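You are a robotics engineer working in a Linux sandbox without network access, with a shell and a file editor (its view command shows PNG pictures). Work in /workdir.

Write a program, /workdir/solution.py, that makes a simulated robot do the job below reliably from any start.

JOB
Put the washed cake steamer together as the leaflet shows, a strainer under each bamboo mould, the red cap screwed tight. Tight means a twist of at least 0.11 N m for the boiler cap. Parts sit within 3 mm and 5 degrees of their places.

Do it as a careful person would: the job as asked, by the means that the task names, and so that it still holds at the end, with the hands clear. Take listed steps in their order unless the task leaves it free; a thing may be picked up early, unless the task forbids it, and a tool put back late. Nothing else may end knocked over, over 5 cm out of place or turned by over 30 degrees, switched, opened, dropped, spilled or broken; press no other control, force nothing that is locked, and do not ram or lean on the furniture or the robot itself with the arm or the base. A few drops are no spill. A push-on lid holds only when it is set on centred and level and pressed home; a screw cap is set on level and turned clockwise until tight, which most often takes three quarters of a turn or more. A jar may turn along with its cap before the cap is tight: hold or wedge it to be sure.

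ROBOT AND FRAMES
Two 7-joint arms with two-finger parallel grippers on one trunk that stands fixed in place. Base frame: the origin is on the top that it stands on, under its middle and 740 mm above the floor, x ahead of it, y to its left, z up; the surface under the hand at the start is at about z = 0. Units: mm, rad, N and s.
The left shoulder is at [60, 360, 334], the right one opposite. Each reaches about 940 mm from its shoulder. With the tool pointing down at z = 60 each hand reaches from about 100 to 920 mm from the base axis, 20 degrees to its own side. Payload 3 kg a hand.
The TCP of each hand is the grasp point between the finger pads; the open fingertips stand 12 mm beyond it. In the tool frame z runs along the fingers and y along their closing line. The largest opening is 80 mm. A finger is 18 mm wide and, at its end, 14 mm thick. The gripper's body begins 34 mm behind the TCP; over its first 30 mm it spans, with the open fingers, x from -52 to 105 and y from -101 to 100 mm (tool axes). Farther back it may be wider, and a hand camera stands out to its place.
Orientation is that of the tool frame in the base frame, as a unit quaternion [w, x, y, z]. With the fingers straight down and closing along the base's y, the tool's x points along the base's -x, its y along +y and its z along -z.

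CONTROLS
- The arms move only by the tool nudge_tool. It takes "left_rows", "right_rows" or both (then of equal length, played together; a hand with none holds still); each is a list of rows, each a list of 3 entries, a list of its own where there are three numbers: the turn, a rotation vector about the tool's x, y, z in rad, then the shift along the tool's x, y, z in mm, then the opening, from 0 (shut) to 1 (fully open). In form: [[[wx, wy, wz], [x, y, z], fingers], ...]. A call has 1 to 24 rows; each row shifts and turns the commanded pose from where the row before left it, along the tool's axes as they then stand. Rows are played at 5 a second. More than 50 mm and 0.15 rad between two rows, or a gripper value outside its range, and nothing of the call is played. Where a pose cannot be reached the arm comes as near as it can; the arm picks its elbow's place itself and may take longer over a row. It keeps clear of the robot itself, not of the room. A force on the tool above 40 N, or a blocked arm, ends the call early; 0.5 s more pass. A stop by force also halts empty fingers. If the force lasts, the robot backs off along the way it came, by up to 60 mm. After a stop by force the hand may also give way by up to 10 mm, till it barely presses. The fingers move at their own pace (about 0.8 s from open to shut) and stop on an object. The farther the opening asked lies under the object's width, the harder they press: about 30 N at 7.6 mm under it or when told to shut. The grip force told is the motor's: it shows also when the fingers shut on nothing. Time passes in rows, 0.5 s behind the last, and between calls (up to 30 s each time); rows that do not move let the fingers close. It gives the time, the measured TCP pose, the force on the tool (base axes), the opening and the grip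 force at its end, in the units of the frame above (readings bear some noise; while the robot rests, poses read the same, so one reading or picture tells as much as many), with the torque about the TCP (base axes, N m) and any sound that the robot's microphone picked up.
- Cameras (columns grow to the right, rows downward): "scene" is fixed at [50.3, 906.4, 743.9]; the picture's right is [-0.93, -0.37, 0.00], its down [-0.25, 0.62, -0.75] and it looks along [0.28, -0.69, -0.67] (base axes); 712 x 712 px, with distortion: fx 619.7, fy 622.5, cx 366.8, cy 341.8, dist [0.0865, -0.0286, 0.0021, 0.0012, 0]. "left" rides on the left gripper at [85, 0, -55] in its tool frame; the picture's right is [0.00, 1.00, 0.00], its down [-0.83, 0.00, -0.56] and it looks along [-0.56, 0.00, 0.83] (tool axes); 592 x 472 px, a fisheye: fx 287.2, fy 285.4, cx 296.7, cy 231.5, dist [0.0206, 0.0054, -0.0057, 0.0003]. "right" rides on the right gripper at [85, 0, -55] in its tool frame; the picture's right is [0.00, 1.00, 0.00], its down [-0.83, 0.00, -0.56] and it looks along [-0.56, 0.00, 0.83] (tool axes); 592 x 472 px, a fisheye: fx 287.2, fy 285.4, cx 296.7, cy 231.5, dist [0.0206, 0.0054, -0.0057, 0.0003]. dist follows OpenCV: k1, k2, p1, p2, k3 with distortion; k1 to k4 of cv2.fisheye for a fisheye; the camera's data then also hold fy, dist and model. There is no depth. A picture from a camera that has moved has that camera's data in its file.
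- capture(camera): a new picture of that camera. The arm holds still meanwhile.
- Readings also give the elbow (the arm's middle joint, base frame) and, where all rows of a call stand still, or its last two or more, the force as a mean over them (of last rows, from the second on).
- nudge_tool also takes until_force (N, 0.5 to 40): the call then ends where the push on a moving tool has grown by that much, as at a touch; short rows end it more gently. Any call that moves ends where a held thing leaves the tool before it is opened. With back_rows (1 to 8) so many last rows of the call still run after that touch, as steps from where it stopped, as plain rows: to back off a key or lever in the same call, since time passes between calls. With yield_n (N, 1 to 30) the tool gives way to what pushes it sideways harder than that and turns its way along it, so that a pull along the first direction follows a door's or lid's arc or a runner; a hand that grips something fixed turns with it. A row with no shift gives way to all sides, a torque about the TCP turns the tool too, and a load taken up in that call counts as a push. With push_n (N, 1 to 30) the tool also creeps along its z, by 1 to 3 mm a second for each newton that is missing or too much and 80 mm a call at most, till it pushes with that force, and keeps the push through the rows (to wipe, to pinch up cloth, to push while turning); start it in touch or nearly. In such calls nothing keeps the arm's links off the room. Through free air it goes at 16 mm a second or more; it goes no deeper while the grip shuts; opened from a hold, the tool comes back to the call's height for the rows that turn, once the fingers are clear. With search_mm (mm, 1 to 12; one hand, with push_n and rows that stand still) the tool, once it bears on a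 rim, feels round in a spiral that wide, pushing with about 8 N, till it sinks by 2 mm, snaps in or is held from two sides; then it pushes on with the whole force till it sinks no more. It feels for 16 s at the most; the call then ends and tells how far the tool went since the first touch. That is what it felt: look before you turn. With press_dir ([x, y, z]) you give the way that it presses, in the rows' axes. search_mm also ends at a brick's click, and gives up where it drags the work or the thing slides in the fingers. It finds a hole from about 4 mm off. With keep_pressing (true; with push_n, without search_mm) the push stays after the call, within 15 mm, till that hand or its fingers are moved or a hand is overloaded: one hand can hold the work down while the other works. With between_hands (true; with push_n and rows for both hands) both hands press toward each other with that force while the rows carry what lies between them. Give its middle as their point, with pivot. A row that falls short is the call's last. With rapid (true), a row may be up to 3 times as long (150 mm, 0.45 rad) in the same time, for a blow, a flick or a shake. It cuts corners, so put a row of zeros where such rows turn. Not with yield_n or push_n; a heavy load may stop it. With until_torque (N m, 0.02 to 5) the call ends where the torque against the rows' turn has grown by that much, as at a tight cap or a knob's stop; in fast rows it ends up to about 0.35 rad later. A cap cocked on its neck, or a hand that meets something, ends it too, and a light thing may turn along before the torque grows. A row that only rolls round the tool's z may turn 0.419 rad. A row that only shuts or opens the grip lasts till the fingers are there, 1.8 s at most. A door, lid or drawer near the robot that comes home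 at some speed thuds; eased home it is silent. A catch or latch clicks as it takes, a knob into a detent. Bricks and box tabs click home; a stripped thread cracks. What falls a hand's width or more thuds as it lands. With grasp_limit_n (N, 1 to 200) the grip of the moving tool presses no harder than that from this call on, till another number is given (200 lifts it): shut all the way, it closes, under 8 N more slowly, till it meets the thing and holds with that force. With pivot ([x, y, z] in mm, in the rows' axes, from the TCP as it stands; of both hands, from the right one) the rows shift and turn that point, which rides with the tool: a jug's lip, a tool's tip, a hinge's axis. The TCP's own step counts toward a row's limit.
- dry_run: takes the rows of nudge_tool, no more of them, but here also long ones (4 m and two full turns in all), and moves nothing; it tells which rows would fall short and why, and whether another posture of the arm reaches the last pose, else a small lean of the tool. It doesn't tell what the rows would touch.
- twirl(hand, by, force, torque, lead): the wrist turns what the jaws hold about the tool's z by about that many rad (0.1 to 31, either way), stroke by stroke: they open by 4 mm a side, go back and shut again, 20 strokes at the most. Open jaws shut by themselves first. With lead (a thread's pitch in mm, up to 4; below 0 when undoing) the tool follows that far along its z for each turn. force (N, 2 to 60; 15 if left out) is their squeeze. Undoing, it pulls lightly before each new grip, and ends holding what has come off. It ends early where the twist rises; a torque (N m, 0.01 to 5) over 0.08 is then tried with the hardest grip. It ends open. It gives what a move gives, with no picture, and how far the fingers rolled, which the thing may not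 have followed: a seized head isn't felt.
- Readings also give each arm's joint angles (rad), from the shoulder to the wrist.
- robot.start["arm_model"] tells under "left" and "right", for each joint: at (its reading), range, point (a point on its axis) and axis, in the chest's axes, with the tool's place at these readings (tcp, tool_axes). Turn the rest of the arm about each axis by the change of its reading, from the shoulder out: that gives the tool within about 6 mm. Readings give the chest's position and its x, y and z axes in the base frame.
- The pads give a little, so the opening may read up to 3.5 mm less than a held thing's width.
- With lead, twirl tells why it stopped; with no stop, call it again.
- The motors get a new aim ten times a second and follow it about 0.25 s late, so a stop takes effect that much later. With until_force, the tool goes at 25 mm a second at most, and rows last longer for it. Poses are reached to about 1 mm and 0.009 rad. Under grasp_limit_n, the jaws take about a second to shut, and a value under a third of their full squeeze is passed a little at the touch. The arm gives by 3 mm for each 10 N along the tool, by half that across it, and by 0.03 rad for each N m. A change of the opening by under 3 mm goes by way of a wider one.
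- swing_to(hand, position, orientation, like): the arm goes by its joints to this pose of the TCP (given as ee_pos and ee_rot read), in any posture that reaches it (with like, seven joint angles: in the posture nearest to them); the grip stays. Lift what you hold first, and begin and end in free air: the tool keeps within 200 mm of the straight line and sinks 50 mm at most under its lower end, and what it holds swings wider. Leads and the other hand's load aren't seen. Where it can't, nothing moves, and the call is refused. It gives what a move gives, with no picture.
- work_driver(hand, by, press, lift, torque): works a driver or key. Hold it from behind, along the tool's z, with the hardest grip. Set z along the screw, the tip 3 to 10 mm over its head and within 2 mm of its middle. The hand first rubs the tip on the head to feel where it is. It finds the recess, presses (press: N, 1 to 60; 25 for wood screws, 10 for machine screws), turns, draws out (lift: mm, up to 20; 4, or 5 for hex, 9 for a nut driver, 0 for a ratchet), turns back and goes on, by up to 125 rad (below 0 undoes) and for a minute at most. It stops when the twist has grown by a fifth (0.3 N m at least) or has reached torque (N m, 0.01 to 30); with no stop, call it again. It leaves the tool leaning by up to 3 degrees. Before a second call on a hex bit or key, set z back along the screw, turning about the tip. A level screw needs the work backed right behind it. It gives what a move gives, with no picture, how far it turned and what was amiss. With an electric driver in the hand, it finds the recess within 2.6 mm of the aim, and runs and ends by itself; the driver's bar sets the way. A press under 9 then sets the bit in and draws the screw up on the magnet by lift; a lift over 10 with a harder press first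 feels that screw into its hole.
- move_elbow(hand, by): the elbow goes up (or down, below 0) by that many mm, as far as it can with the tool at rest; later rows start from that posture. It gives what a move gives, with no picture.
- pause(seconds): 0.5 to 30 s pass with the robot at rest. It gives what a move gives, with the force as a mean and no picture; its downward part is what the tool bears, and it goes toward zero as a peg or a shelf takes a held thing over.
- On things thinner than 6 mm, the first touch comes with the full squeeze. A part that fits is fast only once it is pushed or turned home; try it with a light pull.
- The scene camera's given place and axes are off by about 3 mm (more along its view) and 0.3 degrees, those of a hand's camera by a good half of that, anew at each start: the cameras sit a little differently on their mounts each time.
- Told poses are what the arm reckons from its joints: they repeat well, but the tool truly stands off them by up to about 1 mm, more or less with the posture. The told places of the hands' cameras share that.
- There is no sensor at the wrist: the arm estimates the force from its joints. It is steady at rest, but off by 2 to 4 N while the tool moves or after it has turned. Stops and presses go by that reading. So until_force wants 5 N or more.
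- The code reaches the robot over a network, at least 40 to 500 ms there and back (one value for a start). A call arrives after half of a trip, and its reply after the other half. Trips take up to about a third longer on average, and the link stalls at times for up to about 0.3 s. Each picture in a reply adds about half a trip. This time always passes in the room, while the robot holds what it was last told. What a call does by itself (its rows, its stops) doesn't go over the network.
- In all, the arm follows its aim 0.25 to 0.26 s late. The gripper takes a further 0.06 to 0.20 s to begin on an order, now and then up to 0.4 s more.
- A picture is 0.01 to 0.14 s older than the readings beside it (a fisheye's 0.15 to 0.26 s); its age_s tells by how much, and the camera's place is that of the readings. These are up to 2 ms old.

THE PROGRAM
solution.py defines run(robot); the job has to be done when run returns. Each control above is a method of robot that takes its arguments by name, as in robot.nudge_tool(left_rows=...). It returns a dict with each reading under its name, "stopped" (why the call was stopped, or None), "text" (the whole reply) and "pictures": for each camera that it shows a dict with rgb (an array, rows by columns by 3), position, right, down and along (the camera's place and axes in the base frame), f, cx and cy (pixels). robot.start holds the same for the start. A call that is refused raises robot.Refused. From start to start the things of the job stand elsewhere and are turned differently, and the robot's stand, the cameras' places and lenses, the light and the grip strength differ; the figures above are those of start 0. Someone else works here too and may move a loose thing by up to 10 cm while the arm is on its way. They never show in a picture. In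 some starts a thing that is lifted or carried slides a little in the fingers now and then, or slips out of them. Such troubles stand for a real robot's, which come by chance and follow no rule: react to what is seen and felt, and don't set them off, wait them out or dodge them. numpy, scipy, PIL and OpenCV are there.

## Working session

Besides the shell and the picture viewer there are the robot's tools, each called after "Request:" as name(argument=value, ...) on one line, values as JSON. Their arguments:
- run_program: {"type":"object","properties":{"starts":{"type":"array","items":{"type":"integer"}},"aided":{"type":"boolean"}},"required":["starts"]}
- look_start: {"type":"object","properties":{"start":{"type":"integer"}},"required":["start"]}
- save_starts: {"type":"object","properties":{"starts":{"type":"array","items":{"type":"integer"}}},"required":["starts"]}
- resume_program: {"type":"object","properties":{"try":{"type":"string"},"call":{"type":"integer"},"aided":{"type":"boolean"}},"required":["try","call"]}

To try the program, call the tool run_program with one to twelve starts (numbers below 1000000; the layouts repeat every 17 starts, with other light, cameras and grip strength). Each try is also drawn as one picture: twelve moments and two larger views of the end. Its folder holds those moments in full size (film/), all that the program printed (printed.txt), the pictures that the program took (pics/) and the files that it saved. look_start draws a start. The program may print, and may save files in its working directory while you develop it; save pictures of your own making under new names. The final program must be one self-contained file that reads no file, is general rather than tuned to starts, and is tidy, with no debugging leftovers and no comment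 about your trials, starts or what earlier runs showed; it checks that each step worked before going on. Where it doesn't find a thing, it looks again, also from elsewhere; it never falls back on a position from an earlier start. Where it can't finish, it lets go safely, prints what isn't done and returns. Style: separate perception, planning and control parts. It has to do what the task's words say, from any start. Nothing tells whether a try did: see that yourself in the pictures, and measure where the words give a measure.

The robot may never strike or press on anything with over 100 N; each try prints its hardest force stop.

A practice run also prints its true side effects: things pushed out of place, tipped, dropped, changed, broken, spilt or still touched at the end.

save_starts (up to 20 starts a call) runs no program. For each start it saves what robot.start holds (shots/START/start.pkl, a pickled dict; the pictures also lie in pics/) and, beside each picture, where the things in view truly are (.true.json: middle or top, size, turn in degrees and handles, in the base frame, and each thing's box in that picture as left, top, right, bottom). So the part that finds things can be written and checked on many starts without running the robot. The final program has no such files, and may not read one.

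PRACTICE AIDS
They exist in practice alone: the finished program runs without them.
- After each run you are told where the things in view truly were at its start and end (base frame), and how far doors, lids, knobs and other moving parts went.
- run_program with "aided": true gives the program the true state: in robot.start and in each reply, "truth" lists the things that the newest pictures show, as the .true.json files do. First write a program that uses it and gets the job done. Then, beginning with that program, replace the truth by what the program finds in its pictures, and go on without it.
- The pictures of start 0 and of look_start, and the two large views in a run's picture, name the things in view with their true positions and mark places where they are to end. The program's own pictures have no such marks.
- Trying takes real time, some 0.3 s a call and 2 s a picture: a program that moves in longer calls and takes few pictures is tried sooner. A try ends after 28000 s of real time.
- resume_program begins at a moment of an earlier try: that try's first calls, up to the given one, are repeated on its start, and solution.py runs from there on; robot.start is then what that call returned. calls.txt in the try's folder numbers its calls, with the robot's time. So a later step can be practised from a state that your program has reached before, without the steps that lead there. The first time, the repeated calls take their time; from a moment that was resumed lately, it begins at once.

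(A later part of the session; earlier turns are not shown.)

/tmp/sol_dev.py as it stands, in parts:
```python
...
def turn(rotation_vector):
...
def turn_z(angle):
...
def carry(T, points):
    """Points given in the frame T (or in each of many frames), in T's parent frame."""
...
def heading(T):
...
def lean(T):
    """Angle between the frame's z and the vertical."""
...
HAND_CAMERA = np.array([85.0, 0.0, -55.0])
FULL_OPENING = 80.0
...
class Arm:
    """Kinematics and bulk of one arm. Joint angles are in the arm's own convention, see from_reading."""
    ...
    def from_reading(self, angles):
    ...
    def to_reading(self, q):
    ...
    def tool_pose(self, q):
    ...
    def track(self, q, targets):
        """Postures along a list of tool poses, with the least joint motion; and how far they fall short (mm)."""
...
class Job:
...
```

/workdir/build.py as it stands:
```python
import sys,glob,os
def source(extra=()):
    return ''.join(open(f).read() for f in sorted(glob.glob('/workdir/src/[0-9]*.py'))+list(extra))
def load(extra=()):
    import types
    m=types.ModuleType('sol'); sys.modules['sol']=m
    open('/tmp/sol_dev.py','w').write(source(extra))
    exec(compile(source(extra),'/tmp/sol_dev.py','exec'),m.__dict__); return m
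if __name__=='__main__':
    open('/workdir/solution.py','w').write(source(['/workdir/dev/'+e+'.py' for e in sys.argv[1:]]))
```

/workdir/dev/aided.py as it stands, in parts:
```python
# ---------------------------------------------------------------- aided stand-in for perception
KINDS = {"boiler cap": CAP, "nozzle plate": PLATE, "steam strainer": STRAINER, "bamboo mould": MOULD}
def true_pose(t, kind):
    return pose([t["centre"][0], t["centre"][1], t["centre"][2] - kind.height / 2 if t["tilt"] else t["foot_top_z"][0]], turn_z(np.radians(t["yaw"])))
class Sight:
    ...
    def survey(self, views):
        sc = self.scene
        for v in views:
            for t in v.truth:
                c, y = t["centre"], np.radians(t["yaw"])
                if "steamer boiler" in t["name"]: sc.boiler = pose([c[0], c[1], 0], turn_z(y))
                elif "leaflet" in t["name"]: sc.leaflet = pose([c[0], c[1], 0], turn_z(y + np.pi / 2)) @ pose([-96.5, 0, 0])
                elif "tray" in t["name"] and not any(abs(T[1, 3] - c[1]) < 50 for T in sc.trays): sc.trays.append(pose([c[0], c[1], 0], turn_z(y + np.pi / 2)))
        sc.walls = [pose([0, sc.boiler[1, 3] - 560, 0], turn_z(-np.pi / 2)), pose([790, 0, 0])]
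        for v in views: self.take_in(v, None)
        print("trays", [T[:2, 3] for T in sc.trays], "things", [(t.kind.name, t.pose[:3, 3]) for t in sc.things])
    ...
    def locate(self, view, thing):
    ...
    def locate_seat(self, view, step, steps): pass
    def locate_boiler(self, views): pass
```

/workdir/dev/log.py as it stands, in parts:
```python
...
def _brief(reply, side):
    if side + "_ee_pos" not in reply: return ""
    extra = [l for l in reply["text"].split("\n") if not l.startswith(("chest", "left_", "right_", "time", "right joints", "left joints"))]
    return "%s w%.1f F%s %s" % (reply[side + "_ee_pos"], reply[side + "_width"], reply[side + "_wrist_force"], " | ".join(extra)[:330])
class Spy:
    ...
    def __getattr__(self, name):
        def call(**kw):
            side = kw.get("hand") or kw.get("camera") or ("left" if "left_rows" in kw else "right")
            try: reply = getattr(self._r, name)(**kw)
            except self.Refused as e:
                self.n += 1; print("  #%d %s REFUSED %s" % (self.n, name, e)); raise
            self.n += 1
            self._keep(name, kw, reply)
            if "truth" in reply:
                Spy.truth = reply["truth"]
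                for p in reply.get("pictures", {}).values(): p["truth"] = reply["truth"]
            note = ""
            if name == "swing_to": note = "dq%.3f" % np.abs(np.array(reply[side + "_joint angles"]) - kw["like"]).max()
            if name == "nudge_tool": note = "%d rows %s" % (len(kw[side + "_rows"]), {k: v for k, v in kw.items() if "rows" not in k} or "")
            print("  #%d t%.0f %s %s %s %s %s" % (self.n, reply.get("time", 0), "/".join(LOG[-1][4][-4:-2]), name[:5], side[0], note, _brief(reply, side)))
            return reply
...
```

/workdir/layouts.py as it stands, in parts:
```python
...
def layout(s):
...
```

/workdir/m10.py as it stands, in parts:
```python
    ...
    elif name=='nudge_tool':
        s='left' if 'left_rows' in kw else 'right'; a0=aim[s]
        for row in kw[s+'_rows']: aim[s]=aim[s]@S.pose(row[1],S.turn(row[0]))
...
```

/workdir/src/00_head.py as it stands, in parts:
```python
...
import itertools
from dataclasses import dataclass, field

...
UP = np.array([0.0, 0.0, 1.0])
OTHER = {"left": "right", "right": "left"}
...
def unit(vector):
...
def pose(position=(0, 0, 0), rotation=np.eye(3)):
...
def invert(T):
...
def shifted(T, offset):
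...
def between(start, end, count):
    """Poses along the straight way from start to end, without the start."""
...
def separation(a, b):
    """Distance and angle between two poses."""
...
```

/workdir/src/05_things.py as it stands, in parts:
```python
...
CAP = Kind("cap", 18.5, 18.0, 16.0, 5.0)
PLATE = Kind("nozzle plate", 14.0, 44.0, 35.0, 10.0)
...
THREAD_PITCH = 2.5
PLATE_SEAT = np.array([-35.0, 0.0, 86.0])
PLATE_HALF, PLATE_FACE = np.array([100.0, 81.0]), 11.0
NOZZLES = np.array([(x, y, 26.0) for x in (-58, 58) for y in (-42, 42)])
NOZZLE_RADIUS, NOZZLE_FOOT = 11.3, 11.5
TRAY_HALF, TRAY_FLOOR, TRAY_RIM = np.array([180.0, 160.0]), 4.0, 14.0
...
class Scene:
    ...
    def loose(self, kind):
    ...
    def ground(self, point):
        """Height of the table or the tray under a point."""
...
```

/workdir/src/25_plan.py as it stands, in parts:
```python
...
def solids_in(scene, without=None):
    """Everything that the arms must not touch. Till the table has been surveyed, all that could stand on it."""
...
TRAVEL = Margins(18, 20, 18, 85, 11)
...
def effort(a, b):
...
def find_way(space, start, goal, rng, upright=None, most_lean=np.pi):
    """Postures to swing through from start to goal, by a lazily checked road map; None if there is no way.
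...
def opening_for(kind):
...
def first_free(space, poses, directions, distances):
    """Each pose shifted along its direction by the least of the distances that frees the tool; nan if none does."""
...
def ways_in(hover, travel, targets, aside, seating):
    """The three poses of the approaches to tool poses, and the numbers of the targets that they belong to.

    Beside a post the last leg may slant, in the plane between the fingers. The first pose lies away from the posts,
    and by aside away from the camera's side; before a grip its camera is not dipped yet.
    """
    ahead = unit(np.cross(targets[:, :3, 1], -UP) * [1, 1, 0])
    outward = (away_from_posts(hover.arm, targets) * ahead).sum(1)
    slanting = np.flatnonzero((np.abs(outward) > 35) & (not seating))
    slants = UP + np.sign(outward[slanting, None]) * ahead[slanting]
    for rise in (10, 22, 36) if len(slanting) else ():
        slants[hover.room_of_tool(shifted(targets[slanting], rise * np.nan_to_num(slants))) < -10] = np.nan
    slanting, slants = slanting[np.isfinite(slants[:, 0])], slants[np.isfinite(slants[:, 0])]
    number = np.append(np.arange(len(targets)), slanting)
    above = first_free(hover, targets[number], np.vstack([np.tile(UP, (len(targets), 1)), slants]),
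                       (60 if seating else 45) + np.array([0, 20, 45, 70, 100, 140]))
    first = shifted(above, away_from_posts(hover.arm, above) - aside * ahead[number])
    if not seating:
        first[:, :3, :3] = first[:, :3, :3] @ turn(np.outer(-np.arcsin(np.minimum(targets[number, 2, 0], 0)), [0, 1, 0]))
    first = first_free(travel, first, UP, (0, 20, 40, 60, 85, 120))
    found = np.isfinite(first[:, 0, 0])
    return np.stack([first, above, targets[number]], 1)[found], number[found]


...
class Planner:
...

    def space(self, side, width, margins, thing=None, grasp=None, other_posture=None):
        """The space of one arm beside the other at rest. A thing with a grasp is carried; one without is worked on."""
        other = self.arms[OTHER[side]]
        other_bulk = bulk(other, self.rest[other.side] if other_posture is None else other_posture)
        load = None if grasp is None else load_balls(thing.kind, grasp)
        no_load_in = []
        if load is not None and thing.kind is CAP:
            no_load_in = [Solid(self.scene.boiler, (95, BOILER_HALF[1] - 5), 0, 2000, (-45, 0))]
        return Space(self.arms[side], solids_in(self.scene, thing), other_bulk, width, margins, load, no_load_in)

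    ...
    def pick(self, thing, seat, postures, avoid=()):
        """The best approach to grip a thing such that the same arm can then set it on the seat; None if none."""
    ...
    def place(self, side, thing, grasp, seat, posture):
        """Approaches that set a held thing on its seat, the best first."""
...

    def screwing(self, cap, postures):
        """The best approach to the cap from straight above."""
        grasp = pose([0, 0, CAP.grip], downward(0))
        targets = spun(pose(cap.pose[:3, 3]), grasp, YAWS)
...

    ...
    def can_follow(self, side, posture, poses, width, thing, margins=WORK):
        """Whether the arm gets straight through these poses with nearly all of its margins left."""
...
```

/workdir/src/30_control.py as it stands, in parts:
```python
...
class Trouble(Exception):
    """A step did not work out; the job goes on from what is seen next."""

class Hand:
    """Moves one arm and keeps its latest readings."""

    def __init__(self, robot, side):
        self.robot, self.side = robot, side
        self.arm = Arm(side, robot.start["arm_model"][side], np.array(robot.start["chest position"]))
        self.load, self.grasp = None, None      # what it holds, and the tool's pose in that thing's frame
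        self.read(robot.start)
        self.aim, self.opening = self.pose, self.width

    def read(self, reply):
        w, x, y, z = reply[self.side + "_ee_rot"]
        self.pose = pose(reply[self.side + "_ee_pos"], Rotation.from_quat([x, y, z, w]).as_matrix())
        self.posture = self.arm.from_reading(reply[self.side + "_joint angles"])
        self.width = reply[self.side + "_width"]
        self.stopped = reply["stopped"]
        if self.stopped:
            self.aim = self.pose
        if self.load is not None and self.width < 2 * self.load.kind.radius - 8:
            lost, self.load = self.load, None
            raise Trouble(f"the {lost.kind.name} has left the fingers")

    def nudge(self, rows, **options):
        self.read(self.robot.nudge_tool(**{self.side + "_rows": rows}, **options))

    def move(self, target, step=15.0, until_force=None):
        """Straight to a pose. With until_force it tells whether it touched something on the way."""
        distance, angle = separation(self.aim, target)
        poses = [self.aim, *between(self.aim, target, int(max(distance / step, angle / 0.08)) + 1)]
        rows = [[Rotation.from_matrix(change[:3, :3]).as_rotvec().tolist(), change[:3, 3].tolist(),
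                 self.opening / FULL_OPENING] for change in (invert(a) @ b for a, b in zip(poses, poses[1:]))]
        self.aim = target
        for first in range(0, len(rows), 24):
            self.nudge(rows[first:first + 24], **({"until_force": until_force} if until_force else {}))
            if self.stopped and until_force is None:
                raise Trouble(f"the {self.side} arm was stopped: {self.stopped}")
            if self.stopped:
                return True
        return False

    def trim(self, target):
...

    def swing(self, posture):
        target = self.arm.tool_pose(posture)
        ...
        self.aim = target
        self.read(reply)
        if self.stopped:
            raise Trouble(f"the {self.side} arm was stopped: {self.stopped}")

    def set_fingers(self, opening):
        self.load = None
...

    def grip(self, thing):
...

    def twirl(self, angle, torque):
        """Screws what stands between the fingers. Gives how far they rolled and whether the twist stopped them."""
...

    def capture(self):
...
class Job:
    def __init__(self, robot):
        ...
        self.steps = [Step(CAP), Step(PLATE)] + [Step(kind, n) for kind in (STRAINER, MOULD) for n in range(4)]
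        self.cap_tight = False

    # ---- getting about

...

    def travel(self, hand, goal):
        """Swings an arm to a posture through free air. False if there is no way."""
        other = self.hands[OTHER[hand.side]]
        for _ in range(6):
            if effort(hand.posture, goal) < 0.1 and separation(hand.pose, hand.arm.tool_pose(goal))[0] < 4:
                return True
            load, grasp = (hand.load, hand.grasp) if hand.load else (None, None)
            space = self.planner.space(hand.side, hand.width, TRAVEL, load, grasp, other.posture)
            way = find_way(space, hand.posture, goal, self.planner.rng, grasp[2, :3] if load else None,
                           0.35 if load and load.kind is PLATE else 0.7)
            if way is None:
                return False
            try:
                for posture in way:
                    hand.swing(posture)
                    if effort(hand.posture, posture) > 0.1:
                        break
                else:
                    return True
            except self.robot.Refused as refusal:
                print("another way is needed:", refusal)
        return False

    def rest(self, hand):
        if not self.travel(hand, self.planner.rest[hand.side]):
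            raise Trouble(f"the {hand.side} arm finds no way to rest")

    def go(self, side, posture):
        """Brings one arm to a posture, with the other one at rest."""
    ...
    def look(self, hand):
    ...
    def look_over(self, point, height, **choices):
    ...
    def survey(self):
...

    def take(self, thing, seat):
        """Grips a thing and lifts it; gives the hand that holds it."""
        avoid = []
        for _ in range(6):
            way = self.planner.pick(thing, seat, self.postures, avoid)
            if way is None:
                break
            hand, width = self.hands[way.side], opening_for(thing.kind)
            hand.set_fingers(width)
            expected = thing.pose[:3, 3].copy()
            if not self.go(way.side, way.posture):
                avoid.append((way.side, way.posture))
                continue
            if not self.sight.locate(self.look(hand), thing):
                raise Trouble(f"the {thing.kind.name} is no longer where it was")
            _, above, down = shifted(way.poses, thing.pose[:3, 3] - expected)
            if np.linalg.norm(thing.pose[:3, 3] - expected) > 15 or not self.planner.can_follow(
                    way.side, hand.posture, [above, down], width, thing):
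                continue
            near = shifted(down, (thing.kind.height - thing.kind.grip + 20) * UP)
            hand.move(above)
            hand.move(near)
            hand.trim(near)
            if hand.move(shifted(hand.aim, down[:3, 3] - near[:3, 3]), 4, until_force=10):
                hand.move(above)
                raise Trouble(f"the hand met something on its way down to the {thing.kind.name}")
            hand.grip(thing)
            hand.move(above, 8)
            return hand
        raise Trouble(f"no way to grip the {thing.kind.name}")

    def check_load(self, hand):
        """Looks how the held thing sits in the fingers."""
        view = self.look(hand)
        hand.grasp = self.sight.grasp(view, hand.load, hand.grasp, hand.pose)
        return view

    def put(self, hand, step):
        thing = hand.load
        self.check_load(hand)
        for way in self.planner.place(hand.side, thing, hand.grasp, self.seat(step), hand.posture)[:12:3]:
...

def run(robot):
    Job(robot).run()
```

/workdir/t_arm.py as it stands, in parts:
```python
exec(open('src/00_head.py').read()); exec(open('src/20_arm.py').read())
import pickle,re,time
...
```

```bash
cd /workdir && python3 - <<'EOF'
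s=open('src/25_plan.py').read()
a=s.index("    if not seating:\n        first[:, :3, :3]"); b=s.index("    first = first_free(travel")
s=s[:a]+s[b:]
s=s.replace('''and by aside away from the camera's side; before a grip its camera is not dipped yet.''','''and by aside away from the camera's side.''')
s=s.replace('''    def space(self, side, width, margins, thing=None, grasp=None, other_posture=None):''','''    def space(self, side, width, margins, thing=None, grasp=None, other_posture=None):''')
a=s.index("    def screwing(self")
s=s[:a]+'''    def hindrance(self, thing, seat, postures):
        """A loose neighbour without which the thing could be gripped, or None."""
        everything = self.scene.things
        distance = {other: np.linalg.norm(other.pose[:2, 3] - thing.pose[:2, 3]) for other in everything
                    if other is not thing and not other.fitted and other.kind is not PLATE}
        try:
            for other in sorted(distance, key=distance.get)[:3]:
                self.scene.things = [each for each in everything if each is not other]
                if distance[other] < 250 and self.pick(thing, seat, postures):
                    return other
        finally:
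            self.scene.things = everything
        return None

    def free_spot(self, thing, away_from=None):
        """Where a small thing can stand with room all round, in easy reach."""
        x, y = np.meshgrid(np.arange(250, 480, 10.0), np.arange(-520, 521, 10.0))
        points = np.column_stack([x.ravel(), y.ravel(), np.full(x.size, 10.0)])
        room = np.full(len(points), 110.0)
        for solid in solids_in(self.scene, thing):
            room = np.minimum(room, solid.distance(points) * (2.2 if solid.half[-1] < TRAY_RIM else 1))
        if away_from is not None:
            room = np.minimum(room, 0.5 * np.linalg.norm(points[:, :2] - away_from.pose[:2, 3], axis=1))
        on_tray = np.array([self.scene.ground(point) for point in points]) > 0
        worth = room + 30 * on_tray - 0.15 * np.abs(points[:, 0] - 390) - 0.05 * np.abs(points[:, 1] - thing.pose[1, 3])
        spot = points[worth.argmax()]
        return pose([spot[0], spot[1], self.scene.ground(spot)])

'''+s[a:]
open('src/25_plan.py','w').write(s)

c=open('src/30_control.py').read()
a=c.index('class Hand:'); b=c.index('    def swing(self')
c=c[:a]+'''class Hand:
    """Moves one arm and keeps its latest readings."""

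    def __init__(self, robot, side):
        self.robot, self.side = robot, side
        self.arm = Arm(side, robot.start["arm_model"][side], np.array(robot.start["chest position"]))
        self.load, self.grasp = None, None      # what it holds, and the tool's pose in that thing's frame
        self.way_out = []                       # the poses that lead back to free air, the last one first
        self.read(robot.start)
        self.aim, self.opening = self.pose, self.width

    def read(self, reply):
        w, x, y, z = reply[self.side + "_ee_rot"]
        self.pose = pose(reply[self.side + "_ee_pos"], Rotation.from_quat([x, y, z, w]).as_matrix())
        self.posture = self.arm.from_reading(reply[self.side + "_joint angles"])
        self.width = reply[self.side + "_width"]
        self.stopped = reply["stopped"]

    def check_hold(self):
        if self.load is not None and self.width < 2 * self.load.kind.radius - 8:
            raise Trouble(f"the {self.load.kind.name} has left the fingers")

    def rows_through(self, poses):
        changes = (invert(a) @ b for a, b in zip([self.aim, *poses], poses))
        return [[Rotation.from_matrix(change[:3, :3]).as_rotvec().tolist(), change[:3, 3].tolist(),
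                 self.opening / FULL_OPENING] for change in changes]

    def nudge(self, rows, **options):
        self.read(self.robot.nudge_tool(**{self.side + "_rows": rows}, **options))

    def reaches(self, corners):
        """Asks the robot whether the arm gets straight through these poses."""
        poses = [step for a, b in zip([self.aim, *corners], corners) for step in between(a, b, 4)]
        return "fall short" not in self.robot.dry_run(**{self.side + "_rows": self.rows_through(poses)})["text"]

    def move(self, target, step=15.0, until_force=None):
        """Straight to a pose. With until_force it tells whether it touched something on the way."""
        distance, angle = separation(self.aim, target)
        start, way = self.aim[:3, 3], unit(target[:3, 3] - self.aim[:3, 3])
        poses = between(self.aim, target, int(max(distance / step, angle / 0.08)) + 1)
        for first in range(0, len(poses), 24):
            self.nudge(self.rows_through(poses[first:first + 24]), **({"until_force": until_force} if until_force else {}))
            self.aim = poses[first:first + 24][-1]
            touched = bool(until_force and self.stopped and "as was asked" in self.stopped)
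            short = not touched and (self.stopped or separation(self.pose, self.aim)[0] > 3)
            if touched:
                self.aim = pose(start + way * ((self.pose[:3, 3] - start) @ way), self.aim[:3, :3])
            elif short:
                self.aim = self.pose
            self.check_hold()
            if short:
                raise Trouble(f"the {self.side} arm fell short: {self.stopped or 'out of reach'}")
            if touched:
                return True
        return False

    def enter(self, target, step=15.0):
        """Moves among the things, and notes the way back."""
        self.way_out.append(self.aim)
        self.move(target, step)

    def back_out(self, step=15.0):
        while self.way_out:
            self.move(self.way_out.pop(), step)

    def feel_in(self):
        """Feels for the seat under the held thing, and pushes it home."""
        self.nudge(self.rows_through([self.aim] * 3), push_n=10, search_mm=4, press_dir=(-self.pose[2, :3]).tolist())
        self.aim = self.pose
        self.check_hold()

'''+c[b:]
c=c.replace('''        self.aim = target
        self.read(reply)
        if self.stopped:
            raise''','''        self.read(reply)
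        self.aim = self.pose if self.stopped else target
        self.check_hold()
        if self.stopped:
            raise''')
a=c.index("    def travel(self"); b=c.index("    def rest(self")
c=c[:a]+'''    def travel(self, hand, goal):
        """Swings an arm to a posture through free air. False if there is no way."""
        hand.back_out()
        margins = TRAVEL
        for _ in range(5):
            if effort(hand.posture, goal) < 0.1 and separation(hand.pose, hand.arm.tool_pose(goal))[0] < 4:
                return True
            load, grasp = (hand.load, hand.grasp) if hand.load else (None, None)
            space = self.planner.space(hand.side, hand.width, margins, load, grasp, self.hands[OTHER[hand.side]].posture)
            way = find_way(space, hand.posture, goal, self.planner.rng, grasp[2, :3] if load else None,
                           0.35 if load and load.kind is PLATE else 0.7)
            if way is None:
                return False
            try:
                for posture in way:
                    hand.swing(posture)
                    if effort(hand.posture, posture) > 0.12:
                        break
                else:
                    return True
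            except self.robot.Refused:
                margins = replace(margins, robot=margins.robot + 20)
        return False

'''+c[b:]
a=c.index("    def take(self"); b=c.index("def run(robot)")
c=c[:a]+'''    def take(self, thing, seat):
        """Grips a thing and lifts it; gives the hand that holds it, or None if there is no way to grip it."""
        for _ in range(7):
            way = self.planner.pick(thing, seat, self.postures, self.unreached)
            if way is None:
                return None
            hand, width, planned = self.hands[way.side], opening_for(thing.kind), thing.pose[:3, 3].copy()
            hand.back_out()
            hand.set_fingers(width)
            if not self.go(way.side, way.posture):
                self.unreached.append((way.side, way.posture))
                continue
            self.expect(self.look(hand), thing)
            _, above, down = shifted(way.poses, thing.pose[:3, 3] - planned)
            if np.linalg.norm(thing.pose[:3, 3] - planned) > 15 or not self.planner.can_follow(
                    way.side, hand.posture, [above, down], width, thing):
                continue
            if not hand.reaches([above, down]):
                self.unreached.append((way.side, way.posture))
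                continue
            rise, planned = above[:3, 3] - down[:3, 3], thing.pose[:3, 3].copy()
            hand.enter(above)
            hand.enter(shifted(down, rise * min((thing.kind.height - thing.kind.grip + 24) / rise[2], 1)))
            self.expect(self.look(hand), thing)
            if np.linalg.norm(thing.pose[:3, 3] - planned) > 4:
                continue
            if hand.move(shifted(down, thing.pose[:3, 3] - planned), 4, until_force=10):
                self.unreached.append((way.side, way.posture))
                raise Trouble(f"the hand met something on its way down to the {thing.kind.name}")
            hand.grip(thing)
            hand.back_out(10)
            return hand
        raise Trouble(f"the hand does not get to the {thing.kind.name}")

    def expect(self, view, thing):
        if not self.sight.locate(view, thing):
            raise Trouble(f"the {thing.kind.name} is no longer where it was")

    def check_load(self, hand):
        """Looks how the held thing sits in the fingers."""
        view = self.look(hand)
        hand.grasp = self.sight.grasp(view, hand.load, hand.grasp, hand.pose)
        return view

    def put(self, hand, seat_now, step=None):
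        thing, overlap = hand.load, hand.load.kind.overlap if step else 0
        self.check_load(hand)
        for way in self.planner.place(hand.side, thing, hand.grasp, seat_now(), hand.posture)[:12:3]:
            spin = invert(seat_now()) @ way.poses[2] @ invert(hand.grasp)
            if self.go(hand.side, way.posture):
                break
        else:
            raise Trouble(f"no way to bring the {thing.kind.name} to its place")
        self.sight.locate_seat(self.check_load(hand), step, self.steps)
        seat = seat_now() @ spin
        hand.enter(shifted(seat @ hand.grasp, (way.poses[1, 2, 3] - way.poses[2, 2, 3]) * UP))
        hand.enter(shifted(seat @ hand.grasp, (overlap + 10) * UP), 10)
        self.check_load(hand)
        hand.move(shifted(seat @ hand.grasp, (overlap + 5) * UP))
        hand.move(shifted(seat @ hand.grasp, -5 * UP), 2.5, until_force=6)
        high = (hand.pose @ invert(hand.grasp))[2, 3] - seat[2, 3]
        print("touch at", high)
        if high > 3.5:
            self.look(hand)
            hand.feel_in()
            print("felt in to", (hand.pose @ invert(hand.grasp))[:3, 3] - seat[:3, 3])
        self.look(hand)
        hand.set_fingers(opening_for(thing.kind))
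        hand.move(shifted(hand.aim, (hand.way_out.pop()[2, 3] - hand.aim[2, 3]) * UP))
        hand.back_out()
        thing.pose = seat
        self.expect(self.look(hand), thing)
        if step:
            thing.fitted, step.thing = True, thing

    def screw(self, cap):
        way = self.planner.screwing(cap, self.postures)
        hand = self.hands[way.side]
        hand.set_fingers(opening_for(CAP))
        self.go(way.side, way.posture)
        planned = cap.pose[:3, 3].copy()
        self.expect(self.look(hand), cap)
        _, above, down = shifted(way.poses, cap.pose[:3, 3] - planned)
        hand.enter(above)
        hand.enter(down, 8)
        for _ in range(9):
            rolled, tight = hand.twirl(6.0, 0.22)
            print("twirl", rolled, tight, hand.pose[:3, 3], hand.posture.round(2))
            if tight and rolled < 0.15:
                break
        self.look(hand)
        hand.move(shifted(hand.pose, 70 * UP))
        hand.way_out = []
        self.sight.locate(self.look(hand), cap)
        self.cap_tight = True

    def do(self, step):
        things = sorted(self.scene.loose(step.kind), key=lambda thing: -thing.pose[0, 3])
        if not things:
            raise Trouble(f"no {step.kind.name} is seen")
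        if step.kind is PLATE:
            self.sight.locate_boiler([self.look_over(self.scene.boiler[:3, 3], 300, yaws=[yaw]) for yaw in (0, np.pi / 2)])
        for thing in things:
            hand = self.take(thing, self.seat(step))
            if hand:
                self.put(hand, lambda: self.seat(step), step)
                if step.kind is CAP:
                    self.screw(thing)
                return
        for thing in things:
            other = self.planner.hindrance(thing, self.seat(step), self.postures)
            spot = other and self.planner.free_spot(other, thing)
            hand = other and self.take(other, spot)
            if hand:
                return self.put(hand, lambda: spot)
        self.unreached = []
        raise Trouble(f"no way to grip the {step.kind.name}")

    def run(self):
        self.survey()
        troubles = 0
        while troubles < 7:
            step = next((step for step in self.steps if step.thing is None), None)
            if step is None:
                break
            try:
                self.do(step)
            except Trouble as trouble:
                print("TROUBLE", trouble)
                troubles += 1
                self.recover()
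        for yaw in (0, np.pi / 2):
            self.look_over(self.scene.boiler[:3, 3], 360, yaws=[yaw])
        for hand in self.hands.values():
            self.rest(hand)

    def recover(self):
        for hand in self.hands.values():
            if hand.way_out or hand.load:
                if hand.width < 10:
                    hand.load = None
                self.look(hand)
                if hand.way_out:
                    hand.set_fingers(max(hand.width + 12, 50))
                    hand.back_out()
                    self.look(hand)
        self.robot.capture(camera="scene")
        for y in (-300, 0, 300):
            self.look_over([320, self.scene.boiler[1, 3] + y], 370, yaws=[0])


'''+c[b:]
c=c.replace("        self.cap_tight = False\n","        self.cap_tight = False\n        self.unreached = []         # arms and postures that did not work for a grip\n")
open('src/30_control.py','w').write(c)
h=open('src/00_head.py').read().replace("import dataclass, field","import dataclass, field, replace"); open('src/00_head.py','w').write(h)
t=open('src/05_things.py').read().replace("NOZZLE_RADIUS, NOZZLE_FOOT = 11.3, 11.5","NOZZLE_RADIUS, NOZZLE_FOOT = 11.3, 13.0").replace("PLATE_SEAT = np.array([-35.0, 0.0, 86.0])","PLATE_SEAT = np.array([-35.0, 0.0, 86.5])"); open('src/05_things.py','w').write(t)
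l=open('dev/log.py').read().replace('self.n += 1; print("  #%d %s REFUSED %s" % (self.n, name, e)); raise','print("  #- %s REFUSED %s %s" % (name, e, kw)); raise').replace('if side + "_ee_pos" not in reply: return ""','if side + "_ee_pos" not in reply: return reply["text"][:200] if "pictures" not in reply or not reply["pictures"] else ""')
open('dev/log.py','w').write(l)
EOF
grep -n "stopped" runs/009_start4/printed.txt | head -3 | cut -c1-200; python3 - <<'EOF'
import pickle
L=pickle.load(open('/workdir/runs/009_start4/log.pkl','rb'))
b={e[0]:e for e in L}
print(repr(b[31][3]['stopped']), repr(b[46][3]['stopped']))
EOF
```

```text
39:  #31 t49 run/put nudge l 7 rows {'until_force': 6} [334.7, -75.0, 125.1] w36.2 F[-0.8, 1.0, 2.6] stopped in row 7 (left hand): the force on the tool changed by as much as was asked; the commanded 
63:  #46 t162 run/run twirl l  [333.9, -74.3, 119.1] w55.4 F[2.7, 2.9, 2.7] fingers rolled: 2.897 | strokes: 3 | stopped: the twist at the wrist rose to the torque asked for
67:  #48 t176 run/run twirl l  [331.1, -70.7, 119.1] w54.5 F[1.4, 2.2, 3.9] fingers rolled: 0.035 | strokes: 2 | stopped: the twist at the wrist rose to the torque asked for
"stopped in row 7 (left hand): the force on the tool changed by as much as was asked; the commanded pose now lies on the row's line, as far along as the tool got" 'the twist at the wrist rose to the torque asked for'
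```

```bash
cd /workdir && cat > fake.py <<'EOF'
"""A kinematic stand-in for the robot, to test the control flow with the truth-backed Sight."""
import build,pickle,sys,time,copy,numpy as np
from layouts import layout
S=build.load(['/workdir/dev/aided.py']); globals().update({k:v for k,v in S.__dict__.items() if not k.startswith('__')})
class Fake:
    class Refused(Exception): pass
    def __init__(s,n):
        s.start=pickle.load(open(f'shots/{n}/start.pkl','rb')); st=s.start
        s.arms={h:Arm(h,st['arm_model'][h],np.array(st['chest position'])) for h in OTHER}
        s.q={h:s.arms[h].from_reading(st[h+'_joint angles']) for h in OTHER}; s.w={h:80.0 for h in OTHER}
        s.aim={h:s.arms[h].tool_pose(s.q[h]) for h in OTHER}
        s.T=layout(n); s.held={h:None for h in OTHER}; s.calls=0; s.pics=0; s.turned=0
        by=[t for t in s.T if 'steamer boiler' in t['name']][0]['centre'][1]
        if sum('tray' in t['name'] for t in s.T)<2: s.T.append(dict(name='nozzle tray',centre=[350,by+320,7],yaw=-90,tilt=0))
        for t in s.T:
            if t['name'] in KINDS: t['P']=pose([*t['centre'][:2],t['foot_top_z'][0]],turn_z(np.radians(t['yaw'])))
        while sum('strainer' in t['name'] for t in s.T)<4: s.T.append(dict(name='steam strainer',P=pose([470,by+150,0])))
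        for h in OTHER: st.update(s.reply())
        for p in st['pictures'].values(): p['truth']=s.truth()
    def truth(s):
        out=[]
        for t in s.T:
            t=dict(t)
            if 'P' in t:
                P=t.pop('P'); k=KINDS[t['name']]; t.update(centre=list(P[:3,3]+P[:3,2]*k.height/2),yaw=np.degrees(heading(P)),tilt=round(np.degrees(lean(P))),foot_top_z=[P[2,3],P[2,3]+k.height])
            out.append(t)
        return out
    def reply(s,stopped=None,**more):
        r=dict(stopped=stopped,text=stopped or '',**more); s.calls+=1
        for h in OTHER:
            T=s.arms[h].tool_pose(s.q[h]); x,y,z,w=Rotation.from_matrix(T[:3,:3]).as_quat()
            r.update({h+'_ee_pos':T[:3,3],h+'_ee_rot':[w,x,y,z],h+'_joint angles':s.arms[h].to_reading(s.q[h]),h+'_width':s.w[h]})
            if s.held[h]: s.held[h][0]['P']=T@s.held[h][1]
        return r
    def swing_to(s,hand,position,orientation,like):
        s.q[hand]=s.arms[hand].from_reading(like); s.aim[hand]=s.arms[hand].tool_pose(s.q[hand]); return s.reply()
    def dry_run(s,**kw): return dict(text='every row is in reach')
    def floor(s,t):
        P=t['P'][:3,3]; k=KINDS[t['name']]; B=[u for u in s.T if 'steamer boiler' in u['name']][0]['centre']
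        if abs(P[0]-B[0])<80 and abs(P[1]-B[1])<135: return {CAP:109,PLATE:86.5}.get(k,99.5)
        return 4
    def nudge_tool(s,until_force=None,**kw):
        h='left' if 'left_rows' in kw else 'right'; rows=kw[h+'_rows']; assert 1<=len(rows)<=24
        for r in rows:
            assert np.linalg.norm(r[1])<=50 and np.linalg.norm(r[0])<=0.15 and 0<=r[2]<=1,r
            s.aim[h]=s.aim[h]@pose(r[1],turn(r[0])); s.q[h]=s.arms[h].track(s.q[h],[s.aim[h]]*2)[0][-1]; T=s.arms[h].tool_pose(s.q[h])
            if r[2]>0.1: s.held[h]=None; s.w[h]=r[2]*80
            elif not s.held[h]:
                near=[t for t in s.T if 'P' in t and np.linalg.norm(t['P'][:3,3]+KINDS[t['name']].grip*UP-T[:3,3])<12]
                s.w[h]=2*KINDS[near[0]['name']].radius-1 if near else 0
                if near: s.held[h]=(near[0],invert(T)@near[0]['P'])
            s.reply(); s.calls-=1
            if until_force and s.held[h] and s.held[h][0]['P'][2,3]<s.floor(s.held[h][0])+1.2: s.aim[h]=T; return s.reply('the force on the tool changed by as much as was asked')
        return s.reply()
    def twirl(s,hand,by,**kw):
        r=min(by,max(14-s.turned,0.03)); s.turned+=r; return s.reply('the twist at the wrist rose to the torque asked for' if r<by else None,**{'fingers rolled':r})
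    def capture(s,camera):
        s.pics+=1; p=dict(s.start['pictures'][camera],truth=s.truth())
        if camera in OTHER: p['position']=carry(s.arms[camera].tool_pose(s.q[camera]),HAND_CAMERA)[0]
        return dict(pictures={camera:p})
if __name__=='__main__':
    import builtins
    S.print=lambda *a,**k: None if str(a[0]).startswith(('  ','touch','twirl','trays')) else builtins.print('   ',*a)
    for n in map(int,sys.argv[1:]):
        f=Fake(n); t0=time.time(); job=Job(f); job.run()
        print(n,'done',[int(st.thing is not None) for st in job.steps],'calls',f.calls,'pics',f.pics,'%.0fs'%(time.time()-t0),flush=True)
EOF
export OMP_NUM_THREADS=1 OPENBLAS_NUM_THREADS=1; (timeout 550 python3 fake.py 16 0 1 2 3 4 5 6 7 > /tmp/f1.txt 2>&1 &  timeout 550 python3 fake.py 9 8 10 11 12 13 14 15 > /tmp/f2.txt 2>&1; wait); cat /tmp/f1.txt /tmp/f2.txt
```

```text
16 done [1, 1, 1, 1, 1, 1, 1, 1, 1, 1] calls 224 pics 89 22s
0 done [1, 1, 1, 1, 1, 1, 1, 1, 1, 1] calls 194 pics 81 19s
1 done [1, 1, 1, 1, 1, 1, 1, 1, 1, 1] calls 197 pics 81 17s
2 done [1, 1, 1, 1, 1, 1, 1, 1, 1, 1] calls 194 pics 82 14s
3 done [1, 1, 1, 1, 1, 1, 1, 1, 1, 1] calls 191 pics 81 15s
4 done [1, 1, 1, 1, 1, 1, 1, 1, 1, 1] calls 196 pics 81 14s
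5 done [1, 1, 1, 1, 1, 1, 1, 1, 1, 1] calls 194 pics 81 11s
6 done [1, 1, 1, 1, 1, 1, 1, 1, 1, 1] calls 192 pics 81 18s
7 done [1, 1, 1, 1, 1, 1, 1, 1, 1, 1] calls 201 pics 82 15s
9 done [1, 1, 1, 1, 1, 1, 1, 1, 1, 1] calls 197 pics 82 12s
8 done [1, 1, 1, 1, 1, 1, 1, 1, 1, 1] calls 194 pics 81 10s
10 done [1, 1, 1, 1, 1, 1, 1, 1, 1, 1] calls 194 pics 81 11s
11 done [1, 1, 1, 1, 1, 1, 1, 1, 1, 1] calls 202 pics 82 25s
12 done [1, 1, 1, 1, 1, 1, 1, 1, 1, 1] calls 204 pics 82 14s
13 done [1, 1, 1, 1, 1, 1, 1, 1, 1, 1] calls 203 pics 82 24s
14 done [1, 1, 1, 1, 1, 1, 1, 1, 1, 1] calls 198 pics 81 19s
15 done [1, 1, 1, 1, 1, 1, 1, 1, 1, 1] calls 188 pics 81 13s
```

```bash
cd /workdir && python3 build.py aided log
```

```text
(no output)
```

Request:
run_program(starts=[33,26,22], aided=true)

```text
start 33: the program ran to its end; ended at 637 s after 379 calls; force stops 0; side effects: none; picture: runs/012_start33/film.png
truly, at the start (base frame, mm): nozzle plate middle [420.0, 145.0, 26.0], turned -90.0 degrees; steam strainer middle [386.0, 282.0, 14.0], turned -133.0 degrees; bamboo mould middle [189.0, -555.0, 42.0], turned 124.0 degrees; steam strainer middle [176.0, -233.0, 10.0], turned 27.0 degrees; bamboo mould middle [463.0, -467.0, 42.0], turned 105.0 degrees; steam strainer middle [121.0, 245.0, 10.0], turned 148.0 degrees; bamboo mould middle [480.0, -292.0, 38.0], turned -73.0 degrees; steam strainer middle [171.0, -143.0, 10.0], turned -15.0 degrees; bamboo mould middle [375.0, -572.0, 42.0], turned 26.0 degrees; boiler cap middle [136.0, -489.0, 9.0], turned 91.0 degrees; steamer leaflet middle [675.0, -201.0, 133.0], turned -89.0 degrees; steamer boiler middle [335.0, -175.0, 57.0], turned -90.0 degrees; mould tray middle [356.0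, -516.0, 7.0], turned -102.0 degrees
truly, at the end (base frame, mm): nozzle plate middle [335.0, -140.0, 109.0], turned -90.0 degrees; steam strainer middle [293.0, -82.0, 110.0], turned -105.0 degrees; bamboo mould middle [377.0, -198.0, 138.0], turned -8.0 degrees; steam strainer middle [377.0, -82.0, 110.0], turned 22.0 degrees; bamboo mould middle [377.0, -82.0, 138.0], turned 135.0 degrees; steam strainer middle [378.0, -198.0, 110.0], turned -166.0 degrees; bamboo mould middle [293.0, -82.0, 138.0], turned -38.0 degrees; steam strainer middle [293.0, -198.0, 110.0], turned -51.0 degrees; bamboo mould middle [293.0, -198.0, 138.0], turned 105.0 degrees; boiler cap middle [334.0, -275.0, 111.0], turned 98.0 degrees
0 rows {'until_force': 10} [340.0, -419.8, 63.1] w58.1 F[0.0, -0.9, -1.5] 
  #358 t605 take/grip nudge l 1 rows  [340.2, -420.1, 63.8] w44.5 F[-0.6, -0.7, -0.6] 
  #359 t607 take/back_out nudge l 5 rows  [340.1, -420.9, 108.5] w44.5 F[0.7, -0.4, -0.6] 
  #360 t609 take/back_out nudge l 6 rows  [340.6, -420.7, 168.7] w44.5 F[0.1, -0.2, -0.6] 
  #361 t0 put/check_load captu l  
    held [340.0, -420.0, 146.0] 143.0 0 [109.0, 184.0]
    in hand off by [-0.66  0.23 -0.2 ] tilt 0
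  #362 t615 put/go swing l dq0.006 [399.1, -219.6, 219.7] w44.1 F[0.3, -0.2, -0.3] 
  #363 t0 put/check_load captu l  
    held [399.0, -220.0, 198.0] -8.0 0 [160.0, 235.0]
    in hand off by [-0.19 -0.28 -0.13] tilt 0
  #364 t616 put/enter nudge l 3 rows  [376.9, -198.3, 220.0] w44.1 F[1.0, -0.9, 0.1] 
  #365 t618 put/enter nudge l 4 rows  [376.7, -197.8, 188.7] w44.1 F[-0.7, -1.4, 1.4] 
  #366 t0 put/check_load captu l  
    held [377.0, -198.0, 167.0] -8.0 0 [129.0, 204.0]
    held [293.0, -82.0, 138.0] -38.0 0 [100.0, 175.0]
    held [293.0, -198.0, 138.0] 105.0 0 [100.0, 175.0]
    in hand off by [-0.1  -0.21 -0.11] tilt 0
  #367 t619 do/put nudge l 1 rows  [376.3, -197.8, 183.4] w44.1 F[-0.4, -1.2, 1.6] 
  #368 t622 do/put nudge l 12 rows {'until_force': 6} [376.7, -198.0, 159.8] w44.1 F[0.4, 1.0, -0.5] stopped in row 12 (left hand): the force on the tool changed by as much as was asked; the commanded pose now lies on the row's line, as far along as the tool got
touch at 0.0007560497324163862
  #369 t0 do/put captu l  
    held [377.0, -198.0, 138.0] -8.0 0 [100.0, 175.0]
    held [377.0, -82.0, 138.0] 135.0 0 [100.0, 175.0]
    held [293.0, -82.0, 138.0] -38.0 0 [100.0, 175.0]
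    held [293.0, -198.0, 138.0] 105.0 0 [100.0, 175.0]
  #370 t624 do/put nudge l 1 rows  [376.7, -198.0, 159.8] w58.1 F[0.6, 1.0, -0.9] 
  #371 t626 do/put nudge l 4 rows  [376.5, -198.1, 220.6] w58.1 F[1.2, 0.4, -2.1] 
  #372 t627 put/back_out nudge l 3 rows  [398.1, -220.0, 219.9] w58.1 F[1.4, 0.8, -1.6] 
  #373 t0 do/put captu l  
    at bamboo mould [377.0, -198.0, 138.0] -8.0 0 [100.0, 175.0]
  #374 t629 look_over/go swing l dq0.023 [374.5, -174.5, 266.5] w58.1 F[0.7, 1.1, -0.8] 
  #375 t0 run/look_over captu l  
  #376 t632 go/rest swing l dq0.003 [379.9, 359.8, 599.9] w58.1 F[0.8, 0.2, -1.2] 
  #377 t634 look_over/go swing r dq0.004 [335.1, -135.4, 266.3] w58.9 F[0.4, 0.6, -0.4] 
  #378 t0 run/look_over captu r  
  #379 t636 run/rest swing r dq0.005 [379.3, -360.9, 600.4] w58.9 F[0.8, -0.2, -0.1]

start 26: the program ran to its end; ended at 593 s after 385 calls; force stops 1, the hardest at 40 N; side effects: none; picture: runs/012_start26/film.png
truly, at the start (base frame, mm): nozzle plate middle [420.0, 245.0, 26.0], turned -90.0 degrees; steam strainer middle [240.0, 110.0, 14.0], turned 150.0 degrees; bamboo mould middle [210.0, -279.0, 42.0], turned -171.0 degrees; steam strainer middle [95.0, -17.0, 10.0], turned -78.0 degrees; bamboo mould middle [473.0, -425.0, 42.0], turned 147.0 degrees; steam strainer middle [499.0, -98.0, 10.0], turned -65.0 degrees; bamboo mould middle [474.0, -174.0, 38.0], turned 171.0 degrees; steam strainer middle [176.0, -32.0, 10.0], turned -53.0 degrees; bamboo mould middle [332.0, -485.0, 42.0], turned -93.0 degrees; boiler cap middle [160.0, -113.0, 9.0], turned -30.0 degrees; steamer leaflet middle [660.0, -96.0, 133.0], turned -94.0 degrees; mould tray middle [328.0, -405.0, 7.0], turned -89.0 degrees; steamer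 boiler middle [335.0, -75.0, 57.0], turned -90.0 degrees
truly, at the end (base frame, mm): nozzle plate middle [334.0, -39.0, 109.0], turned -90.0 degrees; bamboo mould middle [310.0, -320.0, 26.0], turned 174.0 degrees; steam strainer middle [375.0, -97.0, 110.0], turned -31.0 degrees; bamboo mould middle [376.0, 20.0, 138.0], turned -165.0 degrees; steam strainer middle [292.0, 20.0, 110.0], turned -15.0 degrees; bamboo mould middle [292.0, 19.0, 138.0], turned -173.0 degrees; bamboo mould middle [292.0, -96.0, 138.0], turned -23.0 degrees; mould tray middle [328.0, -405.0, 7.0], turned -89.0 degrees; steamer boiler middle [334.0, -75.0, 57.0], turned -90.0 degrees; steamer leaflet middle [660.0, -96.0, 133.0], turned -94.0 degrees
 take/enter nudge l 6 rows  [295.1, -318.1, 94.5] w57.6 F[0.5, 0.9, -0.2] 
  #379 t586 take/enter nudge l 1 rows  [295.1, -318.0, 88.7] w57.6 F[0.9, 0.9, 0.5] 
  #380 t0 do/take captu l  
    TILT {'name': 'bamboo mould', 'centre': [295.0, -318.0, 27.0], 'size': [45.0, 45.0, 75.0], 'yaw': -179.0, 'tilt': 90, 'foot_top_z': [-5.0, 58.0]}
    at bamboo mould [295.0, -318.0, 27.0] -179.0 90 [-5.0, 58.0]
  #381 t589 do/take nudge l 10 rows {'until_force': 10} [294.8, -317.7, 49.0] w57.6 F[0.2, 1.3, -2.4] 
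  #382 t590 take/grip nudge l 1 rows  [295.5, -320.8, 60.0] w0.0 F[-0.1, 0.0, 4.7] stops so far: 1, the hardest at 40 N | stopped in row 1 (left hand): the force on the tool passed its limit at 40 N (the readings are from after the stop); the commanded pose is now the measured one
TROUBLE the fingers shut to 0 mm, which is no mould
  #383 t0 run/recover captu l  
    TILT {'name': 'bamboo mould', 'centre': [299.0, -319.0, 26.0], 'size': [45.0, 45.0, 75.0], 'yaw': 174.0, 'tilt': 90, 'foot_top_z': [-6.0, 58.0]}
  #384 t592 run/recover nudge l 1 rows  [295.0, -319.9, 57.3] w50.4 F[-0.2, 0.6, -1.0] stops so far: 1, the hardest at 40 N
  #385 t593 recover/back_out nudge l 4 rows  [294.5, -318.3, 102.1] w50.4 F[-0.5, 1.1, -1.8] stops so far: 1, the hardest at 40 N
Traceback (most recent call last):
  File "solution.py", line 1127, in run
    self.do(step)
    ~~~~~~~^^^^^^
  File "solution.py", line 1104, in do
    hand = self.take(thing, self.seat(step))
  File "solution.py", line 1030, in take
    hand.grip(thing)
    ~~~~~~~~~^^^^^^^
  File "solution.py", line 890, in grip
    raise Trouble(f"the fingers shut to {self.width:.0f} mm, which is no {thing.kind.name}")
<run_path>.Trouble: the fingers shut to 0 mm, which is no mould

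During handling of the above exception, another exception occurred:

Traceback (most recent call last):
  File "solution.py", line 1253, in run
    try: _run(Spy(robot))
         ~~~~^^^^^^^^^^^^
  File "solution.py", line 1153, in run
    Job(robot).run()
    ~~~~~~~~~~~~~~^^
  File "solution.py", line 1131, in run
    self.recover()
    ~~~~~~~~~~~~^^
  File "solution.py", line 1145, in recover
    hand.back_out()
    ~~~~~~~~~~~~~^^
  File "solution.py", line 862, in back_out
    self.move(self.way_out.pop(), step)
    ~~~~~~~~~^^^^^^^^^^^^^^^^^^^^^^^^^^
  File "solution.py", line 850, in move
    raise Trouble(f"the {self.side} arm fell short: {self.stopped or 'out of reach'}")
<run_path>.Trouble: the left arm fell short: out of reach

start 22: the program ran to its end; ended at 513 s after 304 calls; force stops 0; side effects: none; picture: runs/012_start22/film.png
truly, at the start (base frame, mm): nozzle plate middle [411.0, 352.0, 26.0], turned -90.0 degrees; steam strainer middle [189.0, 464.0, 14.0], turned 6.0 degrees; bamboo mould middle [475.0, 4.0, 38.0], turned -35.0 degrees; steam strainer middle [202.0, 368.0, 14.0], turned 178.0 degrees; bamboo mould middle [467.0, -412.0, 42.0], turned -16.0 degrees; steam strainer middle [212.0, 262.0, 14.0], turned 58.0 degrees; bamboo mould middle [324.0, -228.0, 42.0], turned -155.0 degrees; steam strainer middle [154.0, 6.0, 10.0], turned -143.0 degrees; bamboo mould middle [204.0, -257.0, 42.0], turned 97.0 degrees; boiler cap middle [309.0, -319.0, 13.0], turned -112.0 degrees; steamer leaflet middle [670.0, 45.0, 133.0], turned -91.0 degrees; mould tray middle [323.0, -319.0, 7.0], turned -94.0 degrees; steamer boiler middle [335.0, 25.0, 57.0], turned -90.0 degrees
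truly, at the end (base frame, mm): nozzle plate middle [335.0, 60.0, 109.0], turned -91.0 degrees; bamboo mould middle [294.0, 119.0, 138.0], turned -46.0 degrees; bamboo mould middle [378.0, 117.0, 138.0], turned 66.0 degrees; bamboo mould middle [291.0, 2.0, 138.0], turned -136.0 degrees; bamboo mould middle [376.0, 1.0, 138.0], turned 82.0 degrees; boiler cap middle [333.0, -76.0, 111.0], turned -135.0 degrees
] 
  #280 t0 do/take captu l  
    at bamboo mould [204.0, -257.0, 42.0] 97.0 0 [4.0, 79.0]
  #281 t482 do/take nudge l 10 rows {'until_force': 10} [203.5, -257.5, 63.5] w58.2 F[0.8, -0.8, 1.7] 
  #282 t484 take/grip nudge l 1 rows  [203.4, -257.4, 63.5] w43.3 F[0.4, -1.3, 1.9] 
  #283 t486 take/back_out nudge l 5 rows  [203.3, -257.7, 108.5] w43.3 F[-0.3, -1.0, -0.8] 
  #284 t488 take/back_out nudge l 9 rows  [250.4, -223.8, 168.8] w43.3 F[0.9, -1.1, 0.6] 
  #285 t0 put/check_load captu l  
    held [251.0, -223.0, 147.0] 97.0 0 [109.0, 184.0]
    in hand off by [ 0.35 -0.25  0.25] tilt 0
  #286 t490 put/go swing l dq0.002 [251.0, -222.8, 208.4] w43.3 F[0.5, -1.0, 0.1] 
  #287 t492 put/go swing l dq0.009 [355.2, -13.6, 219.3] w43.3 F[1.4, -1.1, -0.4] 
  #288 t0 put/check_load captu l  
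    held [356.0, -13.0, 197.0] 82.0 0 [159.0, 235.0]
    in hand off by [0.27 0.02 0.77] tilt 0
  #289 t493 put/enter nudge l 2 rows  [375.1, 1.2, 219.5] w43.3 F[1.0, -1.2, 0.8] 
  #290 t494 put/enter nudge l 4 rows  [375.0, 1.2, 188.6] w43.3 F[1.4, -1.0, 1.7] 
  #291 t0 put/check_load captu l  
    held [378.0, 117.0, 138.0] 66.0 0 [100.0, 175.0]
    held [376.0, 2.0, 166.0] 82.0 0 [129.0, 204.0]
    in hand off by [ 0.46 -0.04  0.04] tilt 0
  #292 t496 do/put nudge l 1 rows  [375.0, 0.9, 183.6] w43.3 F[0.5, -0.4, 1.0] 
  #293 t499 do/put nudge l 12 rows {'until_force': 6} [375.3, 0.3, 159.9] w43.3 F[1.4, -0.3, 0.2] stopped in row 12 (left hand): the force on the tool changed by as much as was asked; the commanded pose now lies on the row's line, as far along as the tool got
touch at 0.40149413920386223
  #294 t0 do/put captu l  
    held [378.0, 117.0, 138.0] 66.0 0 [100.0, 175.0]
    held [377.0, 1.0, 138.0] 82.0 0 [100.0, 175.0]
  #295 t500 do/put nudge l 1 rows  [375.2, 0.3, 159.8] w58.2 F[1.8, -0.6, -0.1] 
  #296 t501 do/put nudge l 4 rows  [374.9, 0.6, 219.8] w58.2 F[-0.4, -0.7, 0.1] 
  #297 t502 put/back_out nudge l 2 rows  [354.5, -13.9, 219.8] w58.2 F[0.8, 0.6, -0.9] 
  #298 t0 do/put captu l  
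    at bamboo mould [376.0, 1.0, 138.0] 82.0 0 [100.0, 175.0]
  #299 t506 go/rest swing l dq0.018 [380.1, 360.4, 599.7] w58.2 F[-0.2, 0.2, -0.2] 
  #300 t508 look_over/go swing r dq0.003 [372.8, 24.6, 266.3] w58.2 F[-4.0, -3.4, -1.7] 
  #301 t0 run/look_over captu r  
  #302 t510 look_over/go swing r dq0.040 [334.1, 63.0, 266.6] w58.2 F[0.7, -2.0, -2.1] 
  #303 t0 run/look_over captu r  
  #304 t513 run/rest swing r dq0.005 [379.7, -360.3, 600.4] w58.2 F[-3.6, -1.8, -2.4]
```

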